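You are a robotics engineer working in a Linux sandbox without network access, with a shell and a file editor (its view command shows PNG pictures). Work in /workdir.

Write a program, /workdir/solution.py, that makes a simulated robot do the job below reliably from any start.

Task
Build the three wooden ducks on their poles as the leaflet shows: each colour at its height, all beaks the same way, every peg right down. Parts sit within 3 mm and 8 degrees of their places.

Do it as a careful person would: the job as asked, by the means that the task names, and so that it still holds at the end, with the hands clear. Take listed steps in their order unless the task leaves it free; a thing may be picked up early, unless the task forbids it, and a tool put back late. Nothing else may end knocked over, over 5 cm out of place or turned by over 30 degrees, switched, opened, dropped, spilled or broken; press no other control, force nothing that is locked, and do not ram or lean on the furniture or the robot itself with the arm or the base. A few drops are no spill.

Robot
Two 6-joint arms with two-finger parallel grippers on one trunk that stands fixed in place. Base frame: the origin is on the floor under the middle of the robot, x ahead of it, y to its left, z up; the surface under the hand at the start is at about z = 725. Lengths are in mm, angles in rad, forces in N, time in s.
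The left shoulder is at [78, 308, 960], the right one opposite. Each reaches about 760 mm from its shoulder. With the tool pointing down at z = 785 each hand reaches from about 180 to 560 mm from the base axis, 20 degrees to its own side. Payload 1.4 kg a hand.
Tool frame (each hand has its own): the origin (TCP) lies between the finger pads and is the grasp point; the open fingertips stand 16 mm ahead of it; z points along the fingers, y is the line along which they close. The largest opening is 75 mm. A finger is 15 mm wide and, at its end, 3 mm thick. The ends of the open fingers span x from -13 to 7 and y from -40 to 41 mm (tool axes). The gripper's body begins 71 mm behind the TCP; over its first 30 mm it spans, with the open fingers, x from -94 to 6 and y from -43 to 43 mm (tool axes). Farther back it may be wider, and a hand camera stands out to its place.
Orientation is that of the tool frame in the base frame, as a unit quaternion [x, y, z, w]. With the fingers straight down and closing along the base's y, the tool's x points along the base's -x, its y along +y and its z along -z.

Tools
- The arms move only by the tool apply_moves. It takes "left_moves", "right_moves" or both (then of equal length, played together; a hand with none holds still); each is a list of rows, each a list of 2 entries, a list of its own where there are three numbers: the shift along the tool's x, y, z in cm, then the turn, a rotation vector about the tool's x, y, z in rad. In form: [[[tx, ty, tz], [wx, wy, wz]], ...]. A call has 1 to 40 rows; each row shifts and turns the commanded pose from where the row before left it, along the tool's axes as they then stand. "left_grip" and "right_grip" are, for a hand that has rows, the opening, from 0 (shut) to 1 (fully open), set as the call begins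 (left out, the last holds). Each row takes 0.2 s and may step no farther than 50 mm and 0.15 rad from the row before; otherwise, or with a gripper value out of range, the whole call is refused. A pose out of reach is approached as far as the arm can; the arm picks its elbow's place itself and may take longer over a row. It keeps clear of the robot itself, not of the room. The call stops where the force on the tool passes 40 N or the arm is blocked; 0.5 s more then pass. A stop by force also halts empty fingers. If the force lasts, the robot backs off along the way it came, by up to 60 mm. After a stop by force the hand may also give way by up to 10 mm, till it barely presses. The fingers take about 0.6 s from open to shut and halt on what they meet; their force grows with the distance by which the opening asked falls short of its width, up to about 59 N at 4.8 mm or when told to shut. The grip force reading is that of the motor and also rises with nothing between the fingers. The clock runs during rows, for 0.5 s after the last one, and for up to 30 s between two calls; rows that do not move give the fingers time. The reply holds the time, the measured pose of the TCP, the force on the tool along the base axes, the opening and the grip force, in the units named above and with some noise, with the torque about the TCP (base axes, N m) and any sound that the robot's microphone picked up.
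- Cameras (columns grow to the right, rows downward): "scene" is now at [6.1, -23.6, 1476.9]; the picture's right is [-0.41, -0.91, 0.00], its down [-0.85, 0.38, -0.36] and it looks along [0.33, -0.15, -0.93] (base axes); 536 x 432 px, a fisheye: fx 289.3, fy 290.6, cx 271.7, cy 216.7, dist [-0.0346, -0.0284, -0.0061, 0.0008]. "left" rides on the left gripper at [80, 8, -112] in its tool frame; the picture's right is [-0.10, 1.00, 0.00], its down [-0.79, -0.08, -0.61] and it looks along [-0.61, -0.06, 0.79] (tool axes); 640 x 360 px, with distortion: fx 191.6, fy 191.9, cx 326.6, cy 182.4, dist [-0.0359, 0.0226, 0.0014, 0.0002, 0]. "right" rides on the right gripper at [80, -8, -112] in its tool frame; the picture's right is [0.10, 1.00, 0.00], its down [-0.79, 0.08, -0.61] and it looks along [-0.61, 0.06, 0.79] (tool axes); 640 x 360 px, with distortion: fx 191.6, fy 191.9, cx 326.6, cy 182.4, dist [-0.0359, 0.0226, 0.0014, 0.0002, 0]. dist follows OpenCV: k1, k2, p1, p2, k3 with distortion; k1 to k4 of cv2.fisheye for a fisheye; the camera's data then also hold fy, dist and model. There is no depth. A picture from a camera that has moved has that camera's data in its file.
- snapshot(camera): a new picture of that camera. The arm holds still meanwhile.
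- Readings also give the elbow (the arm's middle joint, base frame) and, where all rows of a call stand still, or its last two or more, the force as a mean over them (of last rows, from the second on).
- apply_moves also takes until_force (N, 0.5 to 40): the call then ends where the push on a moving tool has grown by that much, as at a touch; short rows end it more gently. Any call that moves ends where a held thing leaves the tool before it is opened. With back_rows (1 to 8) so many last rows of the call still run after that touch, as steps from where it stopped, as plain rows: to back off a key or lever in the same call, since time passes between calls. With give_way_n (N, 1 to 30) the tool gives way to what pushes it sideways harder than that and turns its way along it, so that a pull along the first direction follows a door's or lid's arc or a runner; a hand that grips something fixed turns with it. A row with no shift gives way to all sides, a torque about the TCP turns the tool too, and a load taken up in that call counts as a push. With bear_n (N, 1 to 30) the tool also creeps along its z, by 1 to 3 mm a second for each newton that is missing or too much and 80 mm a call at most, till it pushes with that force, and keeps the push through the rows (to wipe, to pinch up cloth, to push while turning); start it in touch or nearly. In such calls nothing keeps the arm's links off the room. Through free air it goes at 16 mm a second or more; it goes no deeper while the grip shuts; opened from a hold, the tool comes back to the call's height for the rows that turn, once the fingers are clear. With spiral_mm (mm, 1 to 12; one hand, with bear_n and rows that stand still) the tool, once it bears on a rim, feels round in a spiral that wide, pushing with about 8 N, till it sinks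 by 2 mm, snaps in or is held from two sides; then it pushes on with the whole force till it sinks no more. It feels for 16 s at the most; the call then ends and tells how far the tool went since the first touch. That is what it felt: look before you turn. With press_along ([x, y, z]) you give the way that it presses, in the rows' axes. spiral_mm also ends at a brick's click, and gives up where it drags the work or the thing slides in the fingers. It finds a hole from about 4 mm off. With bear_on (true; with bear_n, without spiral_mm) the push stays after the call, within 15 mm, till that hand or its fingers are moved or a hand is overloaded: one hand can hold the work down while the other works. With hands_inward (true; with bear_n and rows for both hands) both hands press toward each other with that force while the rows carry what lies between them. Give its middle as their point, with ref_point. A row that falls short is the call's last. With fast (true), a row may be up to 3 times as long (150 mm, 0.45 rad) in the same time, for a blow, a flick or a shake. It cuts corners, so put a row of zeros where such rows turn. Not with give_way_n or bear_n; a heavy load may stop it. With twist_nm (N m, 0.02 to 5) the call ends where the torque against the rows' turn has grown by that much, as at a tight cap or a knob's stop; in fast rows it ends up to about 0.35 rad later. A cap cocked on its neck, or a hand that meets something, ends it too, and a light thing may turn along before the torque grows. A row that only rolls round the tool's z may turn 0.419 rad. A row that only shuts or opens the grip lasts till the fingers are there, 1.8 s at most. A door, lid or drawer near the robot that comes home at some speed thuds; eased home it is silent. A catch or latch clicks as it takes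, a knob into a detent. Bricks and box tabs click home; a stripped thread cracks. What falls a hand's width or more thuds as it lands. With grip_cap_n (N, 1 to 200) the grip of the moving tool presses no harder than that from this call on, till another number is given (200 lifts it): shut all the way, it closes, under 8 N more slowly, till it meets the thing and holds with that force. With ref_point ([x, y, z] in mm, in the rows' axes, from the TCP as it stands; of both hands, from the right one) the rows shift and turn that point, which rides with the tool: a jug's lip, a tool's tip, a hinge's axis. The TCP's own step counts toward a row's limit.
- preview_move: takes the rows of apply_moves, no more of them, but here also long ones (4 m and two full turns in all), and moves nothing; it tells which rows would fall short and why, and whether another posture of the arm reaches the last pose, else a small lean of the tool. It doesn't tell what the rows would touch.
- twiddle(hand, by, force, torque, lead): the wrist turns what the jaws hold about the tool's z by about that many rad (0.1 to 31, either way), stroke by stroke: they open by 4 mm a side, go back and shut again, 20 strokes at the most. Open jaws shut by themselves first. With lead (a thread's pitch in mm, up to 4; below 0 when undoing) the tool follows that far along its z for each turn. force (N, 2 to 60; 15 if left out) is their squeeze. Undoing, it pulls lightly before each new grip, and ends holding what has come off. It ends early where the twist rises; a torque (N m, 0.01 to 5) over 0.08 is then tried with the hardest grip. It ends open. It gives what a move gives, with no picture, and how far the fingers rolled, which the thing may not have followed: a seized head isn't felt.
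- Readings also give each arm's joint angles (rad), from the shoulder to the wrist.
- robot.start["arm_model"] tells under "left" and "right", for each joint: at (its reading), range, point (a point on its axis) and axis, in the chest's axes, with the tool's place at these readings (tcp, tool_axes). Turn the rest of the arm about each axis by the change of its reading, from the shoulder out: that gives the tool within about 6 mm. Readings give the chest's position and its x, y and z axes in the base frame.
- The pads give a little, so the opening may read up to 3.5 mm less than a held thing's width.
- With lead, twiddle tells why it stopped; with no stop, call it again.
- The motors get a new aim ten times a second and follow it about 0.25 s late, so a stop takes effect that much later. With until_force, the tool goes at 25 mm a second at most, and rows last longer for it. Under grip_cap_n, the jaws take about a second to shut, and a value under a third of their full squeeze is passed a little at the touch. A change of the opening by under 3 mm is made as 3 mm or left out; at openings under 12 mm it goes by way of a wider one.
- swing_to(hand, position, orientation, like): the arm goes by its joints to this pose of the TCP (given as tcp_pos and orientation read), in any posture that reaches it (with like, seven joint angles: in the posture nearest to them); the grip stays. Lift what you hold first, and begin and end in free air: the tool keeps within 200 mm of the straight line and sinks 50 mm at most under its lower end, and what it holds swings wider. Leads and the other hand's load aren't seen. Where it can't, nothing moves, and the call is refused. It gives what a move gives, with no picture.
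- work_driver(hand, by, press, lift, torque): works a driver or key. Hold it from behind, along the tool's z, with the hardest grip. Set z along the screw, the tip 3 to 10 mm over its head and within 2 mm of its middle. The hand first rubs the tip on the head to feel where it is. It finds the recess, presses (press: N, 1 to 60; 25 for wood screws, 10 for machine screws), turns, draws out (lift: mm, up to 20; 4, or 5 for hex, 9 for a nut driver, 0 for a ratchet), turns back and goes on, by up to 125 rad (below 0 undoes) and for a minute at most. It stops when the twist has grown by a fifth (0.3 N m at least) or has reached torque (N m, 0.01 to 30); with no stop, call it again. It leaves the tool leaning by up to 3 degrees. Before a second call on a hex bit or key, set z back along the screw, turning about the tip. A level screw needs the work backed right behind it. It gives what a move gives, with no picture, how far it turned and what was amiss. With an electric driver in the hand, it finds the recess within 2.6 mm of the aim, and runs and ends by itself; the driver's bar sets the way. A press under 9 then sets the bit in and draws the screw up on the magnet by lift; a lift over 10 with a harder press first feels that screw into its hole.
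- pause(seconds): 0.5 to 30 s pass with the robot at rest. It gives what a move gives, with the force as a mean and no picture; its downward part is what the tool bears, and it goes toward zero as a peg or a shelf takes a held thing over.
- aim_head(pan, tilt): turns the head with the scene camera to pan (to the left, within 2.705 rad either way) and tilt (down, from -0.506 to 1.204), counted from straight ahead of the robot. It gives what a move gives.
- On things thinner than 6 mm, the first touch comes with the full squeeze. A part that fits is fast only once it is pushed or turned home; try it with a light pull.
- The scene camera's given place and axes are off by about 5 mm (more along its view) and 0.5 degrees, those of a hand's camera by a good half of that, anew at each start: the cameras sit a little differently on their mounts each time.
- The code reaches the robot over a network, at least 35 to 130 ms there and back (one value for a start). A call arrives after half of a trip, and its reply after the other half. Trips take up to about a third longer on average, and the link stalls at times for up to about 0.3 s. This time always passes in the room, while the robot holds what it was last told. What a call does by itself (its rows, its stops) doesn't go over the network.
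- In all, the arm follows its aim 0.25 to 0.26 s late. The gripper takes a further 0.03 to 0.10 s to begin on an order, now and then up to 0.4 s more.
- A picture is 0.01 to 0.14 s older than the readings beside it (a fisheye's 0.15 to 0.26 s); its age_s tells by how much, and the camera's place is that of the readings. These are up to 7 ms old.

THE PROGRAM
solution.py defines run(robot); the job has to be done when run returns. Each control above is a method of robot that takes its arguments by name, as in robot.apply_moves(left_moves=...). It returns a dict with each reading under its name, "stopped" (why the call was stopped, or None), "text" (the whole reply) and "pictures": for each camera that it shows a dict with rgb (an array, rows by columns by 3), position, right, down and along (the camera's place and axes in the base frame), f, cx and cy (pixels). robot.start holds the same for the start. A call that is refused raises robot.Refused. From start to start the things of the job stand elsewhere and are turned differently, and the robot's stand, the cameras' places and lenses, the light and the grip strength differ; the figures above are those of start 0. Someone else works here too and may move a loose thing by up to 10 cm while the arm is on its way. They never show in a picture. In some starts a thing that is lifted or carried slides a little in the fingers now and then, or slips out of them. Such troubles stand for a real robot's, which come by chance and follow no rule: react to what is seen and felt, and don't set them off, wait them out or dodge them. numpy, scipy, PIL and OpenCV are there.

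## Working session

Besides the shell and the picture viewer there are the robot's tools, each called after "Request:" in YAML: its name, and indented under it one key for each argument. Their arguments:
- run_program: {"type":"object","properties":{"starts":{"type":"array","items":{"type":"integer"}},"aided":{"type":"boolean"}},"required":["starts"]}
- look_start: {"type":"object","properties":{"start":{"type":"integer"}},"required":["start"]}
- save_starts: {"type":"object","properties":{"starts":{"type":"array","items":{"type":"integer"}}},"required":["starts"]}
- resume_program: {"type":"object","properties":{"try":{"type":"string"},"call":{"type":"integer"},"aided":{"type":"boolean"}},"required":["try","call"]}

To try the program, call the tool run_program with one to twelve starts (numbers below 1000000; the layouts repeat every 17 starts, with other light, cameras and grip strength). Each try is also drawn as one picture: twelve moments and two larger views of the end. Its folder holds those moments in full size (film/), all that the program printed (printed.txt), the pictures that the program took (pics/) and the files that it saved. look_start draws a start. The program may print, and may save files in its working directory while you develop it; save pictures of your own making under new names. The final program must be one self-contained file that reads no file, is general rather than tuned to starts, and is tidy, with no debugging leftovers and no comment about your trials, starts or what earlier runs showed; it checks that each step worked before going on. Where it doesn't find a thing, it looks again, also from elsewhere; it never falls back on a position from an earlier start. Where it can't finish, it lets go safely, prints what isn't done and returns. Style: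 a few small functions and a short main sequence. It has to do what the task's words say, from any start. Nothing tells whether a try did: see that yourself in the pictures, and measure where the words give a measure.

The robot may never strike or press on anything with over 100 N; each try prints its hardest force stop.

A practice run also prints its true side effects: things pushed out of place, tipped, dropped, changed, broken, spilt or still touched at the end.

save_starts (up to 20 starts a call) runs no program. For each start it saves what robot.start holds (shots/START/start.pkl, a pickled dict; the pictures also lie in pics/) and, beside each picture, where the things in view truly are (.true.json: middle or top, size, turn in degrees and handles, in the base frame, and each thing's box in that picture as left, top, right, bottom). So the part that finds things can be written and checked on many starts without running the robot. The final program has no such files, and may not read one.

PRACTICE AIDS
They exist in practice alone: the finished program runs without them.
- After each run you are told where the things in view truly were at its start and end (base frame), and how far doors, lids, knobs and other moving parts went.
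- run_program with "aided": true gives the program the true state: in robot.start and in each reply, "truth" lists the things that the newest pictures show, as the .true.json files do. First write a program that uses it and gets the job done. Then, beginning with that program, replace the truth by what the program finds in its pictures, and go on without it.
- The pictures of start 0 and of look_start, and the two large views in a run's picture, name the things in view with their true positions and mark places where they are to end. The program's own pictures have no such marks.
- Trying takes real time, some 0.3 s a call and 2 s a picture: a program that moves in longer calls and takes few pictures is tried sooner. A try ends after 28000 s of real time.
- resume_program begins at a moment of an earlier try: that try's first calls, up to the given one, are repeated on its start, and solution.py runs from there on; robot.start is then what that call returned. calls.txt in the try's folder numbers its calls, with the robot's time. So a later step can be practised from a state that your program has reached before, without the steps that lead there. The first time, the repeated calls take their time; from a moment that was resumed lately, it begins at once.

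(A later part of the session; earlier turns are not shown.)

View /workdir/v/a.png

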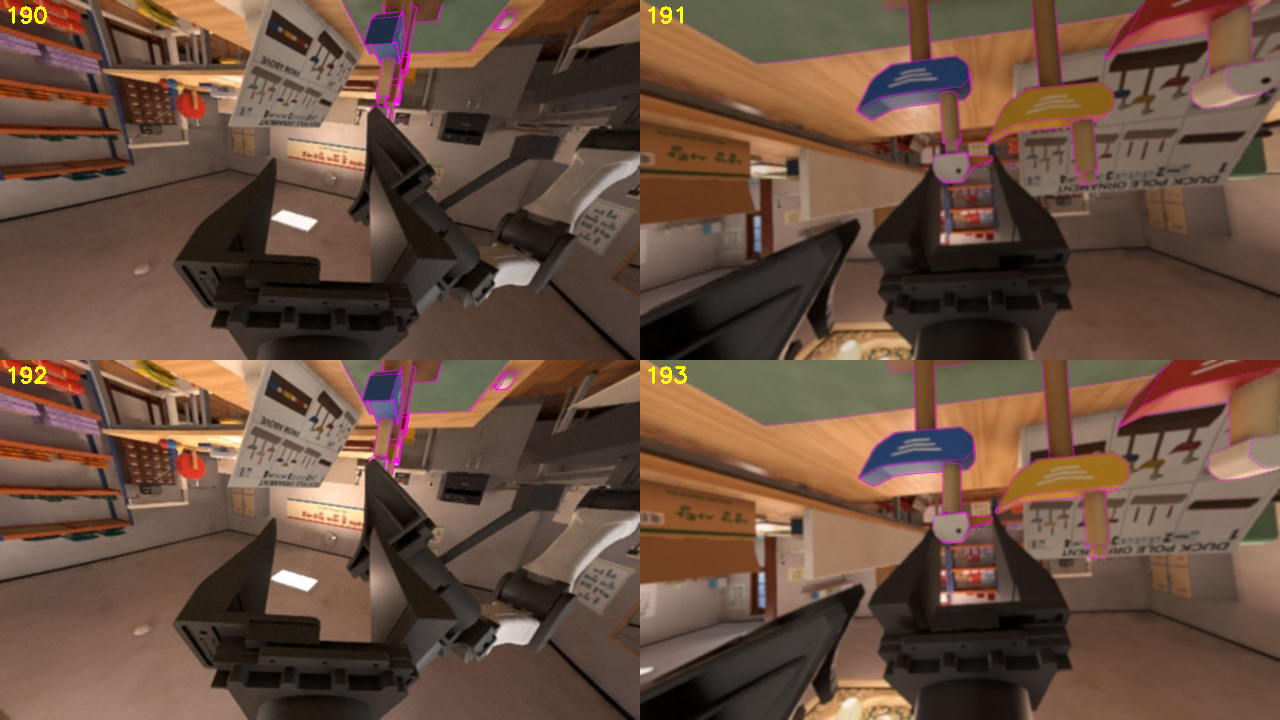

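```bash
cd /workdir; wc -l src/*.py; cat src/j_work.py
```

```text
   127 src/a_geom.py
   122 src/b_shapes.py
   146 src/c_view.py
   127 src/d_map.py
   156 src/e_arm.py
    63 src/f_room.py
   257 src/g_plan.py
   177 src/h_find.py
   334 src/i_bench.py
   365 src/j_work.py
  1874 total

# ---------------------------------------------------------------- handling the parts

TOUCH, PRESS = 7, 1.2
PATIENCE = 14


def squared_up(pose, kind, grip):
    """A part's pose in the tool's frame, once the closing fingers have turned it flat and pushed it to the middle."""
    closing, middle = kind.grips[grip][:3, 1], apply(kind.grips[grip] @ IN_GRIP, 0 * X)
    if kind.round and abs(closing[2]) < 0.5:
        closing, middle = unit(pose[1, :3] * (1, 1, 0)), middle * Z
    middle_now = apply(pose, middle)
    squaring = Rotation.align_vectors([Y], [pose[:3, :3] @ closing])[0].as_rotvec()
    return shift(middle_now * (1, 0, 1)) @ turn(squaring) @ shift(-middle_now) @ pose


def good_enough(cost, level):
    """The longer a plan has been extended, the more awkward a way will do."""
    return cost < (2.5 + 1.5 * level if level < 2 else np.inf)


class Builder(Bench):
    """Takes up the parts, lays them down and sets them."""

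    def pick(self, arm, part, skew, grip):
        """Grips a part and lifts it."""
        kind, planned = part.kind, part.middle()
        relative, width = kind.skewed(np.eye(4)[None])[0, skew] @ kind.grips[grip], kind.widths[grip]
        if kind.round:
            fixed = shift(-planned) @ part.where() @ relative

        def target(distance):
            """Round parts are gripped the same way however they turn out to be rolled."""
            if not kind.round:
                return backed_off(part.where() @ relative, distance)
            swing = Rotation.align_vectors([part.where()[:3, 2]], [(fixed @ inverse(relative))[:3, 2]])[0].as_rotvec()
            return backed_off(shift(part.middle()) @ turn(swing) @ fixed, distance)

        def look():
            if self.look([arm], part)[part] < MISSED:
                part.misses = DOUBTED
                raise Mishap(f"the {part.name} is not where it was")
            if strays(goal, target(0), 6, 0.2):
                raise Mishap(f"the {part.name} has moved")

        goal = target(0)
        least = width + PICK_MARGIN + SKEW_MARGIN * abs(kind.skews[skew])
        opening = roomiest_opening(arm, np.array([goal, target(25), target(APPROACH)]), width, least, self.obstacles(part))
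        arm.tried.append(goal)
        self.reach(arm, target(APPROACH), opening)
        look()
        back = arm.run_up(target(0), (target(25) - target(0))[:3, 3])
        arm.stroke(target(22), back, 0.8, 0.01)
        look()
        for attempt in range(5):
            arm.stroke(target(0), back, 0.6, 0.01)
            look()
            miss = step_between(target(0) @ IN_GRIP, arm.where() @ IN_GRIP)
            note("  grasp miss", miss[:3], np.degrees(miss[3:]))
            if np.linalg.norm(miss[:3]) < 2.0 + attempt / 2 + 1.2 * (kind.round and abs(part.where()[2, 2]) > 0.9):
                break
            if np.linalg.norm(miss[:3]) > 12 or attempt == 4:
                raise Mishap(f"the fingers did not get to the {part.name}")
        arm.grip(0, grip_cap_n=TOUCH)
        arm.grip(0, grip_cap_n=int(kind.squeezes[grip]))
        note("  width", arm.width, width)
        if not -4.5 < arm.width - width < 2.5:
            part.misses = DOUBTED
            arm.grip(width + PICK_MARGIN)
            raise Mishap(f"the fingers did not close on the {part.name}")
        self.belief.hang(part, arm)
        part.pose, part.seat, arm.hold = squared_up(part.pose, kind, grip), None, arm.width
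        self.belief.loosen(part, np.array([0.6, 0.3, 0.6, 0.012, 0.03, 0.012]) * (1 + 6 * abs(kind.skews[skew])),
                           inverse(part.pose) @ IN_GRIP)
        self.belief.loosen(part, [0, 0, 0, 0, 0, 0.04 * kind.round])
        self.look([arm], part, least=0.65)
        arm.glide(shift(0, 0, LIFT) @ arm.where())

    def put_down(self, arm, part, stop, rest):
        """Lays the held part down at a stop, from which it comes to lie in a resting pose."""
        def lowest(pose):
            return apply(pose, part.shape.corners)[:, 2].min()

        def look():
            self.look([arm], part)
            if strays(goal, stop @ inverse(part.pose), 6, 0.15):
                raise Mishap(f"the {part.name} has slid in the fingers")

        goal = stop @ inverse(part.pose)
        arm.tried.append(goal)
        self.reach(arm, shift(0, 0, LIFT) @ goal)
        look()
        arm.stroke(shift(0, 0, 12) @ stop @ inverse(part.pose), arm.run_up(goal, 20 * Z), 0.8)
        look()
        arm.glide(shift(0, 0, lowest(stop) - 4 - lowest(part.where())) @ arm.where(), 3)
        self.look([arm], part)
        note("  lowest", apply(part.where(), part.shape.corners)[:, 2].min())
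        part.pose, part.parent = shift((part.where() - stop)[:3, 3] * (1, 1, 0)) @ rest, None
        self.belief.reset(part, [3, 3, 1, 0.03, 0.03, 0.05], shift(part.shape.centre))
        self.let_go(arm)
        part.misses = DOUBTED

    def lay_aside(self, arm, part):
        """Lays the held part down wherever there is room."""
        kind, obstacles = part.kind, self.obstacles()
        rests = np.vstack([free_rests(kind, self.felt.where(), obstacles, self.rng) for _ in range(5)])
        for height in (2, 5, 9, 15, 25):
            stops = kind.lowered(kind.skewed(rests), FELT_Z + height)
            costs = tool_costs(arm, stops @ inverse(part.pose), arm.width + 3, obstacles) + abs(kind.skews)
            if np.isfinite(costs.min()):
                best = np.unravel_index(costs.argmin(), costs.shape)
                return self.put_down(arm, part, stops[best], rests[best[0]])
        raise NoWay(f"there is no place to lay the {part.name} down")

    def let_go(self, arm):
        arm.grip(arm.width + RELEASE_MARGIN)
        arm.glide(backed_off(arm.where(), APPROACH))

    def post_lookout(self, arm, point, tools, base):
        """Brings the other arm's camera where it sees a point, clear of an arm that works at these tool poses."""
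        other = self.other(arm)
        middles, radii = robot_balls(arm, arm.joints_for(np.array(tools))[0], self.carried(arm, arm.width + RELEASE_MARGIN))
        obstacles = self.obstacles(balls=(middles.reshape(-1, 3), np.tile(radii + ARM_MARGIN, len(tools))))
        screens = self.obstacles(base, balls=(middles[0], radii))
        eye = (tools[0] @ arm.camera.pose)[:3, 3]
        for joints in itertools.islice(lookouts(other, point, eye, obstacles, screens, self.rng), 4):
            with contextlib.suppress(NoWay):
                self.follow_route(other, joints, 75)
                note("  lookout", other.camera.where()[:3, 3] - point, "own", eye - point)
                return [other, arm]
        note("  NO LOOKOUT")
        return [arm]

    def insert(self, arm, part, base, seat):
        """Sets the held part into its seat on a base."""
        peg = part.kind.peg

        def place():
            """The seat, turned halfway from how its base stands to how the leaflet has it."""
            pose = base.where() @ seat
            return pose @ turn(step_between(pose, self.stand.where() @ turn(Z, np.pi / 2))[3:] / 2)

        def target(gap):
            return shift(0, 0, peg + gap) @ place() @ turn(Z, roll) @ inverse(part.pose)

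        def offset():
            """From the place where the peg meets the hole to the part."""
            return (part.where() - base.where() @ seat)[:3, 3] - peg * Z

        def twist():
            return np.degrees(step_between(base.where() @ seat, part.where())[3:])

        def landing():
            """How far from where it should the peg would land."""
            return np.linalg.norm(offset() + offset()[2] * slant - search)

        def look():
            return self.look(eyes, part, *self.chain(base))

        def sunk(depth):
            return offset()[2] < -depth and np.linalg.norm(offset()[:2]) < 9

        def verify(scores):
            if scores[part] < 0.4 or scores[base] < MISSED:
                base.misses, part.misses = DOUBTED * (scores[base] < MISSED), part.misses + 1
                raise Mishap(f"the {part.name} or its seat is not where it should be")
            if strays(goal, place() @ inverse(part.pose), 10, 0.17):
                raise Mishap(f"the {part.name} has slid in the fingers, or its seat has moved")

        goal, roll = place() @ inverse(part.pose), 0
        arm.tried.append(goal)
        self.reach(arm, target(LIFT - peg))
        eyes = self.post_lookout(arm, place()[:3, 3], [target(3), target(-peg), target(45), backed_off(target(-peg), APPROACH)], base)
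        verify(look())
        give, drift = arm.give(apply(part.where(), 0 * X))
        slant, run_up = drift / -drift[2], give * 14 / drift[2]
        note("  drift", drift)
        arm.stroke(shift(-14 * slant) @ target(0), run_up)
        verify(look())
        for attempt, roll in enumerate((0, 0, 0, 0.15, -0.15, 0)):
            search = self.rng.normal(0, 0.25 * max(attempt - 1, 0), 3) * (1, 1, 0)
            self.settle(base)
            for k in range(8):
                arm.stroke(shift(search - 3.5 * slant) @ target(0), run_up, 0.6 if attempt + k < 2 else 0.35)
                if landing() < 0.7 + 0.1 * k and offset()[2] > 0.5:
                    verify(look())
                    if landing() < 0.8 + 0.1 * k:
                        break
            note("  hover", k, offset(), offset() + offset()[2] * slant, twist())
            arm.lean_on(give * (PRESS + offset()[2] / -drift[2]))
            note("    lean", offset())
            for radius, wiggle in ((2, 0), (3, 0.03), (3, 0.06)):
                if not sunk(3.5):
                    caught = wiggle > 0 and sunk(0.9) and base is self.stand
                    arm.stir(shift(search) @ target(0), give * PRESS * (1 + caught), radius / (1 + caught), 1 + caught,
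                             wiggle + 0.02 * caught, place()[:3, 3])
                    note("    stir", offset())
            for depth in (3.5, 2.5, 2.5):
                if sunk(depth):
                    arm.stir(shift(search) @ target(-peg), give * PRESS, 1.5, 2)
                    note("  pressed", offset())
                    arm.stir(arm.where(), give * 0.2, 1)
                self.shake(arm, base)
                scores = look()
                note("  seat", offset(), twist())
                if sunk(0.65 * peg) or not sunk(2.5):
                    break
            if sunk(0.4 * peg if min(scores[part], scores[base]) > SEEN else 0.6 * peg):
                return self.leave(arm, part, base, seat, eyes)
            arm.lean_on(1.6 * run_up)
            verify(scores)
        self.belief.loosen(part, [1, 1, 1, 0.01, 0.01, 0.05])
        self.belief.loosen(self.stand, [1, 1, 0, 0, 0, 0.01])
        raise Mishap(f"the {part.name} does not go in")

    def leave(self, arm, part, base, seat, eyes):
        """Lets a part go in its seat and sees that it stays there, right down."""
        self.belief.hang(part, base)
        part.seat = seat
        self.settle(part)
        self.belief.loosen(part, [0, 0, 2, 0, 0, 0.03])
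        self.let_go(arm)
        score = self.look(eyes, part)[part]
        note("  after %.2f" % score, step_between(seat, part.pose) * (1, 1, 1, 57, 57, 57))
        if score > SEEN and not strays(seat, part.pose, *SEATED):
            return self.settle(part)
        self.unseat(part)

    def shake(self, arm, base):
        """Allows for what a push does to the grip, the joints under it and the stand."""
        self.allow_slip(arm)
        for part in self.chain(base):
            self.belief.loosen(part, [0.15, 0.15, 0.1, 0.022, 0.022, 0.02])
        self.belief.loosen(self.stand, [0.4, 0.4, 0, 0, 0, 0.004])

    def take_up(self, plan, parts):
        """Picks the one of these parts that is the easiest to bring to the plan's seat; failing that, in any grip
        and with less room."""
        for level, slack in enumerate((0, 0, 0, 0, 0, 3, 6)):
            picks = [(plan.best_pick(part.where(), self.obstacles(part, slack=slack)), part) for part in parts]
            (cost, *how), part = min(picks, key=lambda row: row[0][0])
            if good_enough(cost, level):
                arm, skew, grip = how
                note("PICK", part.name, arm.name, "cost %.1f level %d skew %.2f" % (cost, level, part.kind.skews[skew]),
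                     "at", part.kind.grips[grip][:3, 3], "z", (part.where() @ part.kind.grips[grip])[:3, 2], "call", self.robot.calls)
                self.pick(arm, part, skew, grip)
                return part
            if level < 3:
                plan.extend(free_rests(plan.kind, self.felt.where(), plan.obstacles, self.rng))
            else:
                plan.held = {arm: np.minimum(costs, 10) for arm, costs in plan.held.items()}
        for part in parts:
            part.misses = DOUBTED
        raise NoWay(f"the {parts[0].name} cannot be brought to its place")

    def bring(self, name, base, seat):
        """Takes a part of this name one stage on: to its seat, or to a place where it can be gripped better."""
        parts, held = self.loose(name), [part for arm in self.arms for part in self.on(arm)]
        if held and (held[0] not in parts or held[0].misses >= DOUBTED):
            return self.lay_aside(held[0].parent, held[0])
        if not parts:
            raise Mishap(f"no {name} was found")
        plan = Plan(self.arms, parts[0].kind, base.where() @ seat, self.obstacles(*parts[:len(parts) == 1], under=base))
        part = held[0] if held else self.take_up(plan, parts)
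        arm, plan.obstacles = part.parent, self.obstacles(under=base)
        for level in range(4):
            costs = plan.stop_costs(arm, inverse(part.pose)[None], arm.width + 1)[:, 0]
            if good_enough(costs.min() - 2, level):
                break
            plan.extend(free_rests(plan.kind, self.felt.where(), plan.obstacles, self.rng))
        else:
            return self.lay_aside(arm, part)
        best = costs.argmin()
        note("TO", best, "cost %.1f" % costs[best], plan.stops[best][:3, 3], "z", (plan.stops[best] @ inverse(part.pose))[:3, 2], "call", self.robot.calls)
        if plan.rests[best] is not None:
            return self.put_down(arm, part, plan.stops[best], plan.rests[best])
        self.belief.spin(part, inverse(part.kind.twins[best]))
        self.insert(arm, part, base, seat)

    def recover(self):
        """After a mishap: notes what has left the fingers, and lifts the hands clear."""
        reply, halted = self.robot.pause(seconds=0.5), any(arm.halted for arm in self.arms)
        for arm in self.arms:
            arm.read(reply)
            if halted:
                arm.swing(arm.joints_for(shift(0, 0, 8) @ arm.where())[0])
            for part in self.on(arm):
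                if arm.width < arm.hold - 5:
                    self.lose(part)
                    arm.grip(40)
            if self.felt.pose is not None and min(self.obstacles().gaps(*robot_balls(arm, arm.joints, self.carried(arm)))) < 10:
                arm.glide(shift(0, 0, 30) @ arm.where() if self.on(arm) else backed_off(arm.where(), 30))
        for part in self.parts:
            if part.seat is not None:
                self.settle(part)

    def crooked(self):
        """The set heads that are off their places, as on a duck that leans."""
        return [p for p in self.parts if p.name == "head" and p.seat is not None and strays(self.place_of(p), p.where(), *PLACED)]

    def inspect(self):
        """Looks each duck over; a head that is off its place is to be set once more."""
        for head in [part for part in self.parts if part.name == "head"]:
            duck = self.chain(head)
            for part in duck:
                self.belief.loosen(part, [0.1, 0.1, 0.2, 0.015, 0.015, 0.02])
            self.survey(np.array([part.middle() for part in duck]), *duck)
            note("  inspect", step_between(self.place_of(head), head.where()) * (1, 1, 1, 57, 57, 57))
            if head in self.crooked() and not head.redone:
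                head.redone = True
                return self.unseat(head)
        self.check(self.parts)

    def work(self):
        """Does the next piece of the work; tells whether all is done and has been seen so."""
        if self.felt.pose is None:
            self.find_stand()
        self.find_parts()
        self.count_in()
        if self.open_seats():
            self.bring(*self.open_seats()[0])
            return False
        self.inspect()
        return not self.open_seats()

    def withdraw(self):
        """Lays down what is still held and takes the hands away."""
        for arm in self.arms:
            for part in self.on(arm):
                self.lay_aside(arm, part)
            self.park(arm)
        return True

    def persist(self, step):
        """Repeats a step, through mishaps, till it is done or no more parts get set."""
        most, idle, troubled = 0, 0, False
        while idle < PATIENCE:
            try:
                if troubled:
                    self.recover()
                troubled = False
                if step():
                    return
            except (Mishap, self.robot.Refused) as mishap:
                print(f"Trying again: {mishap}")
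                note("MISHAP", mishap, "call", self.robot.calls)
                troubled = True
            count = sum(part.seat is not None for part in self.parts)
            most, idle = max(most, count), 0 if count > most else idle + 1 + 2 * bool(self.lost())
            for arm in self.arms * (idle == 0):
                arm.tried = []


def run(robot):
    builder = Builder(robot)
    for arm in builder.arms:
        arm.swing(arm.joints)
        arm.play([arm.parking])
    builder.persist(builder.work)
    builder.persist(builder.withdraw)
    for name, _, _ in builder.open_seats():
        print(f"Not done: the {name} and what goes on it")
    for head in builder.crooked():
        print(f"Not done: the duck with the {head.parent.parent.name} stands crooked")
```

```bash
cd /workdir; cat src/g_plan.py; cat src/f_room.py
```

```text
# ---------------------------------------------------------------- how parts are gripped and passed on

def degrees(*limits):
    return np.radians(np.arange(*limits))


FIRM, GENTLE = 55, 15


def grips(centre, closing, down, angles, depth, width, cost=0.0, squeeze=FIRM):
    """Tool poses in a part's frame, either way round, whose fingertips reach depth beyond a centre."""
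    rows = []
    for angle, way in itertools.product(angles, (1, -1)):
        along = turn(closing, angle)[:3, :3] @ down
        pose = shift(centre + (depth - FINGERTIP) * along)
        pose[:3, :3] = np.c_[np.cross(way * closing, along), way * closing, along]
        rows.append((pose, width, cost, squeeze))
    return rows


class Kind:
    """A sort of part, with its frame in its lower joint.

    peg: how deep that joint is; socket: where the next part sits on it; rests: how it may be laid down;
    pitches: how else it may come to lie, in degrees; twins: the turns that change nothing;
    skews: how far it may be rolled as it is gripped or laid down; flips: the turns after which it looks much the same."""

    def __init__(self, shape, peg, socket, grip_rows, rests, pitches=(), twins=(np.eye(4),)):
        self.shape, self.peg, self.socket, self.rests = shape, peg, shift(socket), np.array(rests)
        self.twins, self.round = np.array(twins), len(twins) > 1
        self.grips, self.widths, self.costs, self.squeezes = (np.array(column) for column in zip(*grip_rows))
        self.skews = np.zeros(1) if self.round else degrees(-30, 31, 15)
        self.flips = shift(shape.centre) @ turn(X, [0] if self.round else [0, np.pi]) @ shift(-shape.centre)
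        yaws = turn(Z, degrees(0, 180 if self.round else 360, 7.5))
        self.lies = ([yaws[:12:4], yaws @ ON_LEFT] if self.round
                     else [yaws @ lie for lie in (UPRIGHT, ON_LEFT, ON_RIGHT, *turn(Y, np.radians(pitches)))])

    def skewed(self, poses):
        """The poses, each rolled about the part's long axis by each of the skews."""
        return poses[:, None] @ shift(self.shape.centre) @ turn(X, self.skews) @ shift(-self.shape.centre)

    def bars_joint(self, grip_poses, widths):
        """Which grips put a finger under the part's lower joint."""
        mouths = apply(inverse(grip_poses), -3 * Z[None])[:, 0]
        gaps = [FINGERS[s].distance(mouths - np.multiply.outer(widths, s * Y / 2)) for s in FINGERS]
        return (abs(grip_poses[:, 2, 1]) > 0.7) & (np.minimum(*gaps) < 13)

    def lowered(self, poses, level):
        """The poses, moved up or down till the part's lowest corner is at a level."""
        return shift((level - apply(poses, self.shape.corners)[..., 2].min(-1))[..., None] * Z) @ poses


def rod_kind(diameter, length, peg, heights):
    """A rod is best gripped low, from the side, and so that its top stays clear of the palm."""
    top = length - 2 * peg
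    flips, rows = (np.eye(4), shift(0, 0, top) @ turn(X, np.pi)), []
    for height, lean, depth in itertools.product(heights, np.radians((-50, -35, 15, 25, 35, 45, 55, 65, 75)), (7, 1.5)):
        grip = shift(0, 0, height) @ leaning(0, lean) @ shift(0, 0, depth - FINGERTIP)
        if PALM.distance(apply(inverse(grip), (top + peg) * Z)) > 12:
            cost = min(abs(lean - 0.8), 1) + (7 - depth) / 20 + (height - heights[0]) / 40
            rows += [(flip @ yaw @ grip, diameter, cost, FIRM) for flip in flips for yaw in turn(Z, degrees(0, 360, 15))]
    rows += grips(top / 2 * Z, Z, X, degrees(0, 360, 15), 3, length, 1) * (length < 60)
    twins = [flip @ quarter for flip in flips for quarter in turn(Z, degrees(0, 360, 90))]
    return Kind(rod_shape(diameter, length, peg), peg, top * Z, rows, ON_LEFT @ turn(Z, degrees(0, 360, 15)), twins=twins)


UPRIGHT, ON_LEFT, ON_RIGHT = turn(X, (0, -np.pi / 2, np.pi / 2))
BODY_GRIPS = ([row for x, z, cost in ((0, 12, 0), (0, 15, 0.1), (0, 18.5, 0.4), (-16, 12, 0.3), (18, 12, 0.3))
               for row in grips(np.array([x, 0, z]), Y, -Z, degrees(-50, 51, 10), 6, 21.8, cost)]
              + [row for (x, step), way in itertools.product(((-5, 20), (8, 20), (21, 10), (25, 10)), (Y, -Y))
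                 for row in grips(np.array([x, 0, 11.65]), Z, way, degrees(-50, 51, step), 2, 23.3, max(x / 20 - 1, 0))])
HEAD_GRIPS = (grips(np.array([0, 0, 10.5]), Y, -Z, degrees(-50, 51, 10), 5, 17.8)
              + grips(np.array([0, 0, 15]), Y, -Z, degrees(-50, 51, 10), 3.5, 17.8, 0.5)
              + grips(np.array([0, 0, 9]), Y, Z, degrees(-110, 111, 20), 5, 17.8, 0.7)
              + grips(np.array([9.1, 0, 10.7]), X, -Z, degrees(-60, 61, 10), 7, 42.2, 0.7, GENTLE)
              + grips(np.array([9.1, 0, 6]), X, -Z, degrees(-180, 180, 10), 4, 42.2, 0.5, GENTLE)
              + [row for way in (Y, -Y) for row in grips(np.array([0, 0, 9.8]), Z, way, degrees(-50, 51, 20), 2, 19.6)])
KINDS = {"body": Kind(BODY, POLE_PEG, NECK_HOLE, BODY_GRIPS, [UPRIGHT, ON_LEFT, ON_RIGHT], [174]),
         "head": Kind(HEAD, NECK_PEG, 0 * Z, HEAD_GRIPS, [UPRIGHT, UPRIGHT, ON_LEFT, ON_RIGHT], [180, -80, -131]),
         "neck": rod_kind(14, 56, NECK_PEG, [21]),
         "short pole": rod_kind(16, 94, POLE_PEG, [54]),
         "middle pole": rod_kind(16, 124, POLE_PEG, [56, 84]),
         "long pole": rod_kind(16, 154, POLE_PEG, [68, 90, 114])}
PICK_MARGIN, SKEW_MARGIN, RELEASE_MARGIN = 18.0, 30.0, 12.0
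APPROACH, LIFT = 50.0, 38.0
CAMERA_SIGHT = np.array([-0.55, 0, 0.835])


def backed_off(tools, distance):
    """Tool poses drawn back from a grip and upward, along the fingers' planes."""
    closing = tools[..., :3, 1]
    return shift(distance * unit(Z - closing * closing[..., 2:] - tools[..., :3, 2])) @ tools


def tool_costs(arm, tools, openings, obstacles):
    """How awkward it is to have the tool at poses, to back off and to rise from them; inf where it can't."""
    table = np.c_[tools.reshape(-1, 16), np.broadcast_to(openings, tools.shape[:-2]).reshape(-1)]
    _, first, back = np.unique(table.round(3) @ np.sqrt(np.arange(2, 19)), return_index=True, return_inverse=True)
    shape, tools, openings = tools.shape[:-2], table[first, :16].reshape(-1, 4, 4), table[first, 16]
    costs = np.full(len(tools), np.inf)
    for opening in np.unique(openings):
        index = np.flatnonzero(openings == opening)
        balls = np.vstack([hand_balls(arm.side, opening), hand_balls(arm.side, max(opening - PICK_MARGIN, 0))[:12]])
        index = index[(tools[index, 2, None, :3] @ balls[:, :3].T)[:, 0].min(1) + tools[index, 2, 3] > TABLE_Z]
        worst = np.zeros(len(index))
        for move in (lambda t: t, lambda t: backed_off(t, APPROACH), lambda t: shift(0, 0, LIFT) @ t):
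            if len(index):
                joints, room = arm.joints_for(move(tools[index]))
                index, worst, joints, room = (a[room > 0.04] for a in (index, worst, joints, room))
            if len(index):
                ground, gap = obstacles.gaps(*robot_balls(arm, joints, balls))
                worst = np.maximum(worst, 1.5 * ramp(room, 0.3, 0.04) ** 2 + 2 * ramp(gap, 22, 3) ** 2 + ramp(ground, 2, 0))
                index, worst = (a[(gap > 3) & (ground > 0)] for a in (index, worst))
        costs[index] = worst
    for tried in arm.tried:
        costs += 1.5 * ramp(np.linalg.norm((tools - tried) * (1, 1, 1, 0.01), axis=(1, 2)), 0.7, 0.2)
    return costs[back].reshape(shape)


def roomiest_opening(arm, tools, width, least, obstacles):
    """The opening that leaves the fingers as much room to a part of a width as to the things round it."""
    openings, joints = np.linspace(least, min(width + 50, 75), 6), arm.joints_for(tools)[0]
    gaps = np.array([obstacles.gaps(*robot_balls(arm, joints, hand_balls(arm.side, opening))) for opening in openings])
    ground, gap = np.minimum.accumulate(gaps.min(-1)).T
    return openings[(np.minimum(gap, (openings - width) / 2) - 100 * (ground < min(ground[0], 3) - 0.5)).argmax()]


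class Plan:
    """The ways by which a part of a kind can reach its seat: straight, or laid down and gripped anew on the way.

    stops are poses to which a held part may be taken, and values what is left to do from each."""

    def __init__(self, arms, kind, seat, obstacles):
        self.arms, self.kind, self.obstacles = arms, kind, obstacles
        self.stops = shift(0, 0, kind.peg / 2) @ seat @ kind.twins
        self.values, self.rests = np.zeros(len(kind.twins)), [None] * len(kind.twins)
        self.held = {arm: self.stop_costs(arm, kind.grips, kind.widths).min(0) + kind.costs for arm in arms}

    def stop_costs(self, arm, grip_poses, widths, first=0):
        """What is left to do, for each stop from the first on and each grip, if the held part is taken there."""
        tools, seats = self.stops[first:, None] @ grip_poses, max(len(self.kind.twins) - first, 0)
        costs, sight = tool_costs(arm, tools, widths + 6, self.obstacles), tools[:seats, :, :3, :3] @ CAMERA_SIGHT
        costs[:seats] += np.where(self.kind.bars_joint(grip_poses, widths), np.inf, 0.7 * sight[..., 1] ** 2 + sight[..., 2] ** 2)
        return costs + self.values[first:, None]

    def pick_costs(self, arm, poses, obstacles, skews):
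        """What is left to do, for each pose of a lying part, skew and grip."""
        kind, useful = self.kind, np.isfinite(self.held[arm])
        tools = kind.skewed(poses)[:, skews, None] @ kind.grips[useful]
        skew = abs(kind.skews[skews, None])
        costs = np.full(tools.shape[:2] + useful.shape, np.inf)
        costs[..., useful] = (tool_costs(arm, tools, kind.widths[useful] + PICK_MARGIN + SKEW_MARGIN * skew, obstacles)
                              + self.held[arm][useful] + 3 * skew + 2 * abs(tools[..., 2, 1]))
        return costs

    def best_pick(self, pose, obstacles):
        """The cost, arm, skew and grip of the best way to take up a part."""
        costs = np.array([self.pick_costs(arm, pose[None], obstacles, slice(None))[0] for arm in self.arms])
        arm, skew, grip = np.unravel_index(costs.argmin(), costs.shape)
        return costs.min(), self.arms[arm], skew, grip

    def extend(self, rests):
        """Adds the best of these resting poses as stops on the way."""
        kind, first = self.kind, len(self.stops)
        values = 1.5 + np.min([self.pick_costs(arm, rests, self.obstacles, kind.skews == 0).min((1, 2))
                               for arm in self.arms], 0)
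        best = [k for k in np.argsort(values)[:7000 // len(kind.grips)] if np.isfinite(values[k])]
        if best:
            self.stops = np.vstack([self.stops, *kind.lowered(kind.skewed(rests[best]), FELT_Z + 2)])
            self.values = np.r_[self.values, (values[best, None] + abs(kind.skews)).reshape(-1)]
            self.rests += [rests[k] for k in best for _ in kind.skews]
            for arm in self.arms:
                self.held[arm] = np.minimum(self.held[arm], self.stop_costs(arm, kind.grips, kind.widths, first).min(0) + kind.costs)


def free_rests(kind, board, obstacles, rng):
    """Random resting poses on the front of the felt, with room round them."""
    count = 70000 // len(kind.grips)
    places = shift(rng.uniform((-130, -380, 0), (0, 380, 0), (count, 3))) @ turn(Z, rng.uniform(-np.pi, np.pi, count))
    poses = board @ places @ kind.rests[rng.integers(len(kind.rests), size=count)] @ shift(-kind.shape.centre)
    poses = kind.lowered(poses, FELT_Z)
    balls = shape_balls(kind.shape, np.eye(4))
    middles = apply(poses, balls[:, :3])
    inside = (abs(apply(inverse(board), middles)[..., :2]) < (125, 385)).all((1, 2))
    return poses[inside & (obstacles.gaps(middles, balls[:, 3])[1] > 18)]


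def lookouts(arm, point, eye, obstacles, screens, rng, count=4000):
    """Postures, best first, from which an arm's camera sees a point from the side, across the sight of another eye."""
    bearing, pitch, distance = rng.uniform((-2.4, 0.1, 160), (2.4, 0.6, 330), (count, 3)).T
    sight = np.c_[np.cos(bearing) * np.cos(pitch), np.sin(bearing) * np.cos(pitch), -np.sin(pitch)]
    tools = leaning(bearing + rng.uniform(-0.8, 0.8, count), rng.uniform(1.05, 1.4, count) - pitch)
    tools = shift(point - sight * distance[:, None] - tools[:, :3, :3] @ arm.camera.pose[:3, 3]) @ tools
    right, down, ahead = apply(inverse(tools @ arm.camera.pose), point[None])[:, 0].T
    joints, room = arm.joints_for(tools)
    costs = 2 * (sight @ unit(point - eye)) ** 2 + distance / 150 + (right / ahead) ** 2 / 2 + pitch / 2
    usable = (room > 0.1) & (tools[:, 0, 3] > 200) & (abs(down / ahead + 0.35) < 0.25)
    lines = point - sight[usable, None] * np.linspace(30, distance[usable], 25, axis=1)[..., None]
    whole, outer = (screens.gaps(part, 0)[1] for part in (lines, lines[:, 3:]))
    joints, costs = joints[usable][whole > 5], (costs[usable] + 1.5 * ramp(outer, 25, 5))[whole > 5]
    return (joints[k] for k in np.argsort(costs)[:700] if is_free(arm, joints[k], obstacles))


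def is_free(arm, joints, obstacles):
    return min(obstacles.gaps(*robot_balls(arm, joints, hand_balls(arm.side, 75)))) > 25


def clarity(cameras, points):
    """How well hand cameras at these poses would show points from above, past their own fingers (0 to 1)."""
    right, down, ahead = np.moveaxis(apply(inverse(cameras), points), -1, 0)
    sight = points - cameras[..., None, :3, 3]
    distance = np.linalg.norm(sight, axis=-1)
    free = (abs(right) < 1.45 * ahead) & (down > -0.8 * ahead) & (down < np.where(abs(right) > ahead, 0.6, -0.25) * ahead)
    return free * ramp(distance + ahead, 900, 400) * ramp(-sight[..., 2] / distance, 0.3, 0.7)


def overlooks(arm, points, needs, eyes, obstacles, rng, count=5000):
    """Postures, best first, from which an arm's camera shows the points that need it most, away from earlier eyes."""
    x, y, z, yaw, lean = rng.uniform((220, -100, 830, -1.8, -0.5), (620, 560, 1020, 1.8, 0.7), (count, 5)).T
    tools = shift(np.c_[x, arm.side * y, z]) @ leaning(yaw, lean)
    joints, room = arm.joints_for(tools)
    joints, cameras = joints[room > 0.1], tools[room > 0.1] @ arm.camera.pose
    gains = clarity(cameras, points) @ needs * ramp(cdist(cameras[:, :3, 3], [0 * X] + eyes).min(1), 0, 120)
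    return (joints[k] for k in np.argsort(-gains) if is_free(arm, joints[k], obstacles))


def find_route(arm, goal, balls, obstacles, rng):
    """Postures from the arm's own to a goal, with straight legs between them that keep clear of everything."""
    ends = np.array([arm.joints, goal])
    end_balls, radii = robot_balls(arm, ends, balls)
    end_gaps = np.minimum(*obstacles.gaps(end_balls, radii))

    @functools.lru_cache(None)
    def clear(a, b):
        leg = np.linspace(nodes[a], nodes[b], 2 + int(abs(nodes[a] - nodes[b]).max() / 0.03))
        middles = robot_balls(arm, leg, balls)[0]
        away = np.linalg.norm(middles[:, None] - end_balls, axis=-1).max(-1)
        return (np.minimum(*obstacles.gaps(middles, radii)) > np.minimum(25, (end_gaps - 2 + 0.15 * np.maximum(away - 20, 0)).min(1))).all()

    nodes, near = list(ends), ([0], [1])
    for spread in (0, 0.1, 0.25, 0.1, 0.25, 0.5):
        for end, numbers in zip(ends, near):
            pose = tool_pose(arm.side, end)
            inward = unit(unit((shoulder(arm.side) - pose[:3, 3]) * (1, 1, 0)) - 2 * pose[:3, 2] * (1, 1, 0))
            for up, back in ((40, 0), (90, 0), (150, 0), (220, 0), (20, 70), (80, 70), (160, 70), (80, 150), (200, 150), (120, -50)):
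                joints, room = solve_joints(arm.side, shift(up * Z + back * inward) @ pose)
                joints = joints + rng.normal(0, spread, 6)
                if room > -0.3 and tool_pose(arm.side, joints)[0, 3] > 180:
                    numbers.append(len(nodes))
                    nodes.append(np.clip(joints, JOINT_LOW + 0.05, JOINT_HIGH - 0.05))
        routes = sorted(([0, a, b, 1] for a in near[0] for b in near[1]),
                        key=lambda r: np.linalg.norm(np.diff([nodes[k] for k in r], axis=0), axis=1).sum())
        for _, a, b, _ in routes:
            if clear(0, a) and clear(b, 1) and clear(a, b):
                return [nodes[k] for k in dict.fromkeys((0, a, b, 1))][1:]
    raise NoWay(f"the {arm.name} arm finds no clear way")

# ---------------------------------------------------------------- keeping clear

FOREARM_BALLS = np.linspace((0, 0, 0, 44), (245, 0, 60, 53), 6)
WRIST_BALLS = np.array([(0, 0, -74, 40), (62, 0, -74, 40), (50, 0, -35, 38)])


def hand_balls(side, opening):
    """Balls (x, y, z, radius) that cover the gripper and its camera, in the tool's frame."""
    heights, backs, thicknesses = np.array([(-z, xs[0], ys[1]) for z, xs, ys in FINGER_SECTIONS] + [(62, -90, 24)]).T
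    balls = []
    for z in (14, 10, 5, -1, -8, -16, -25, -35, -46, -58):
        back, r = np.interp(-z, heights, backs), np.interp(-z, heights, thicknesses) / 2
        for x in np.linspace(back + r, 6.5 - r, 2 + int((6.5 - back) / (2.5 * r + 5))):
            balls += [(x, s * (opening / 2 + r), z, 1.15 * r) for s in (-1, 1)]
    balls += [(x, y, -76, 17) for x in (-80, -56, -32, -8) for y in (-30, -10, 10, 30)]
    balls += [(-44, 0, z, 35) for z in (-110, -140, -166)]
    return np.array(balls + [(x, 0, -125, 11) for x in (0, 18, 36, 54)] + [(83, 8 * side, -116, 21)])


def shape_balls(shape, pose):
    """Balls that cover a long shape, in the frame that its pose is given in."""
    size = shape.high - shape.low
    reach = np.eye(3)[size.argmax()] * (size.max() - size.min()) / 2
    middles = apply(pose, np.linspace(shape.centre - reach, shape.centre + reach, 2 + int(size.max() / 12)))
    return np.c_[middles, np.full(len(middles), np.median(size) / 2 + 1)]


def robot_balls(arm, joints, carried):
    """The middles (for each posture) and radii of balls that cover an arm with the balls that its tool carries."""
    frames = [arm.mounting() @ f for f in link_frames(arm.side, joints + arm.errors[:6])]
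    middles = [apply(frames[k], balls[:, :3]) for k, balls in ((-1, carried), (2, FOREARM_BALLS), (3, WRIST_BALLS))]
    return np.concatenate(middles, -2), np.r_[carried[:, 3], FOREARM_BALLS[:, 3], WRIST_BALLS[:, 3]]


class Obstacles:
    """The table with the board, boxes round the things on them, and the balls that cover the other arm.

    slack: how much nearer than usual the things may be passed."""

    def __init__(self, board, things, balls=None, slack=0):
        self.balls, self.slack = balls, slack
        self.board, *self.boxes = [(inverse(pose), p.min(0), p.max(0), apply(pose, box(*zip(p.min(0), p.max(0)))))
                                   for pose, shape in [(board, BOARD)] + [(t.where(), t.shape) for t in things]
                                   for p in shape.pieces]

    def gaps(self, middles, radii, enough=30):
        """For each set of balls, its narrowest gap to the ground and that to the things."""
        size, flat = middles.shape[:-1], middles.reshape(-1, 3)
        radii = np.broadcast_to(radii, size).reshape(-1)
        lows, highs = flat - (radii + enough)[:, None], flat + (radii + enough)[:, None]
        ground, things = np.minimum(flat[:, 2] - TABLE_Z - radii, enough), np.full(len(flat), float(enough))
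        for gaps, (into, low, high, corners) in [(ground, self.board)] + [(things, b) for b in self.boxes]:
            near = np.flatnonzero(lows[:, 2] < corners[:, 2].max())
            near = near[((lows[near] < corners.max(0)) & (highs[near] > corners.min(0))).all(1)]
            local = apply(into, flat[near])
            outside = np.maximum(np.maximum(low - local, local - high), 0)
            gaps[near] = np.minimum(gaps[near], np.linalg.norm(outside, axis=1) - radii[near])
        if self.balls is not None:
            others, sizes = self.balls
            near = np.flatnonzero(((lows < others.max(0) + sizes.max()) & (highs > others.min(0) - sizes.max())).all(1))
            things[near] = np.minimum(things[near], (cdist(flat[near], others) - sizes).min(1) - radii[near])
        return ground.reshape(size).min(-1), things.reshape(size).min(-1) + self.slack
```

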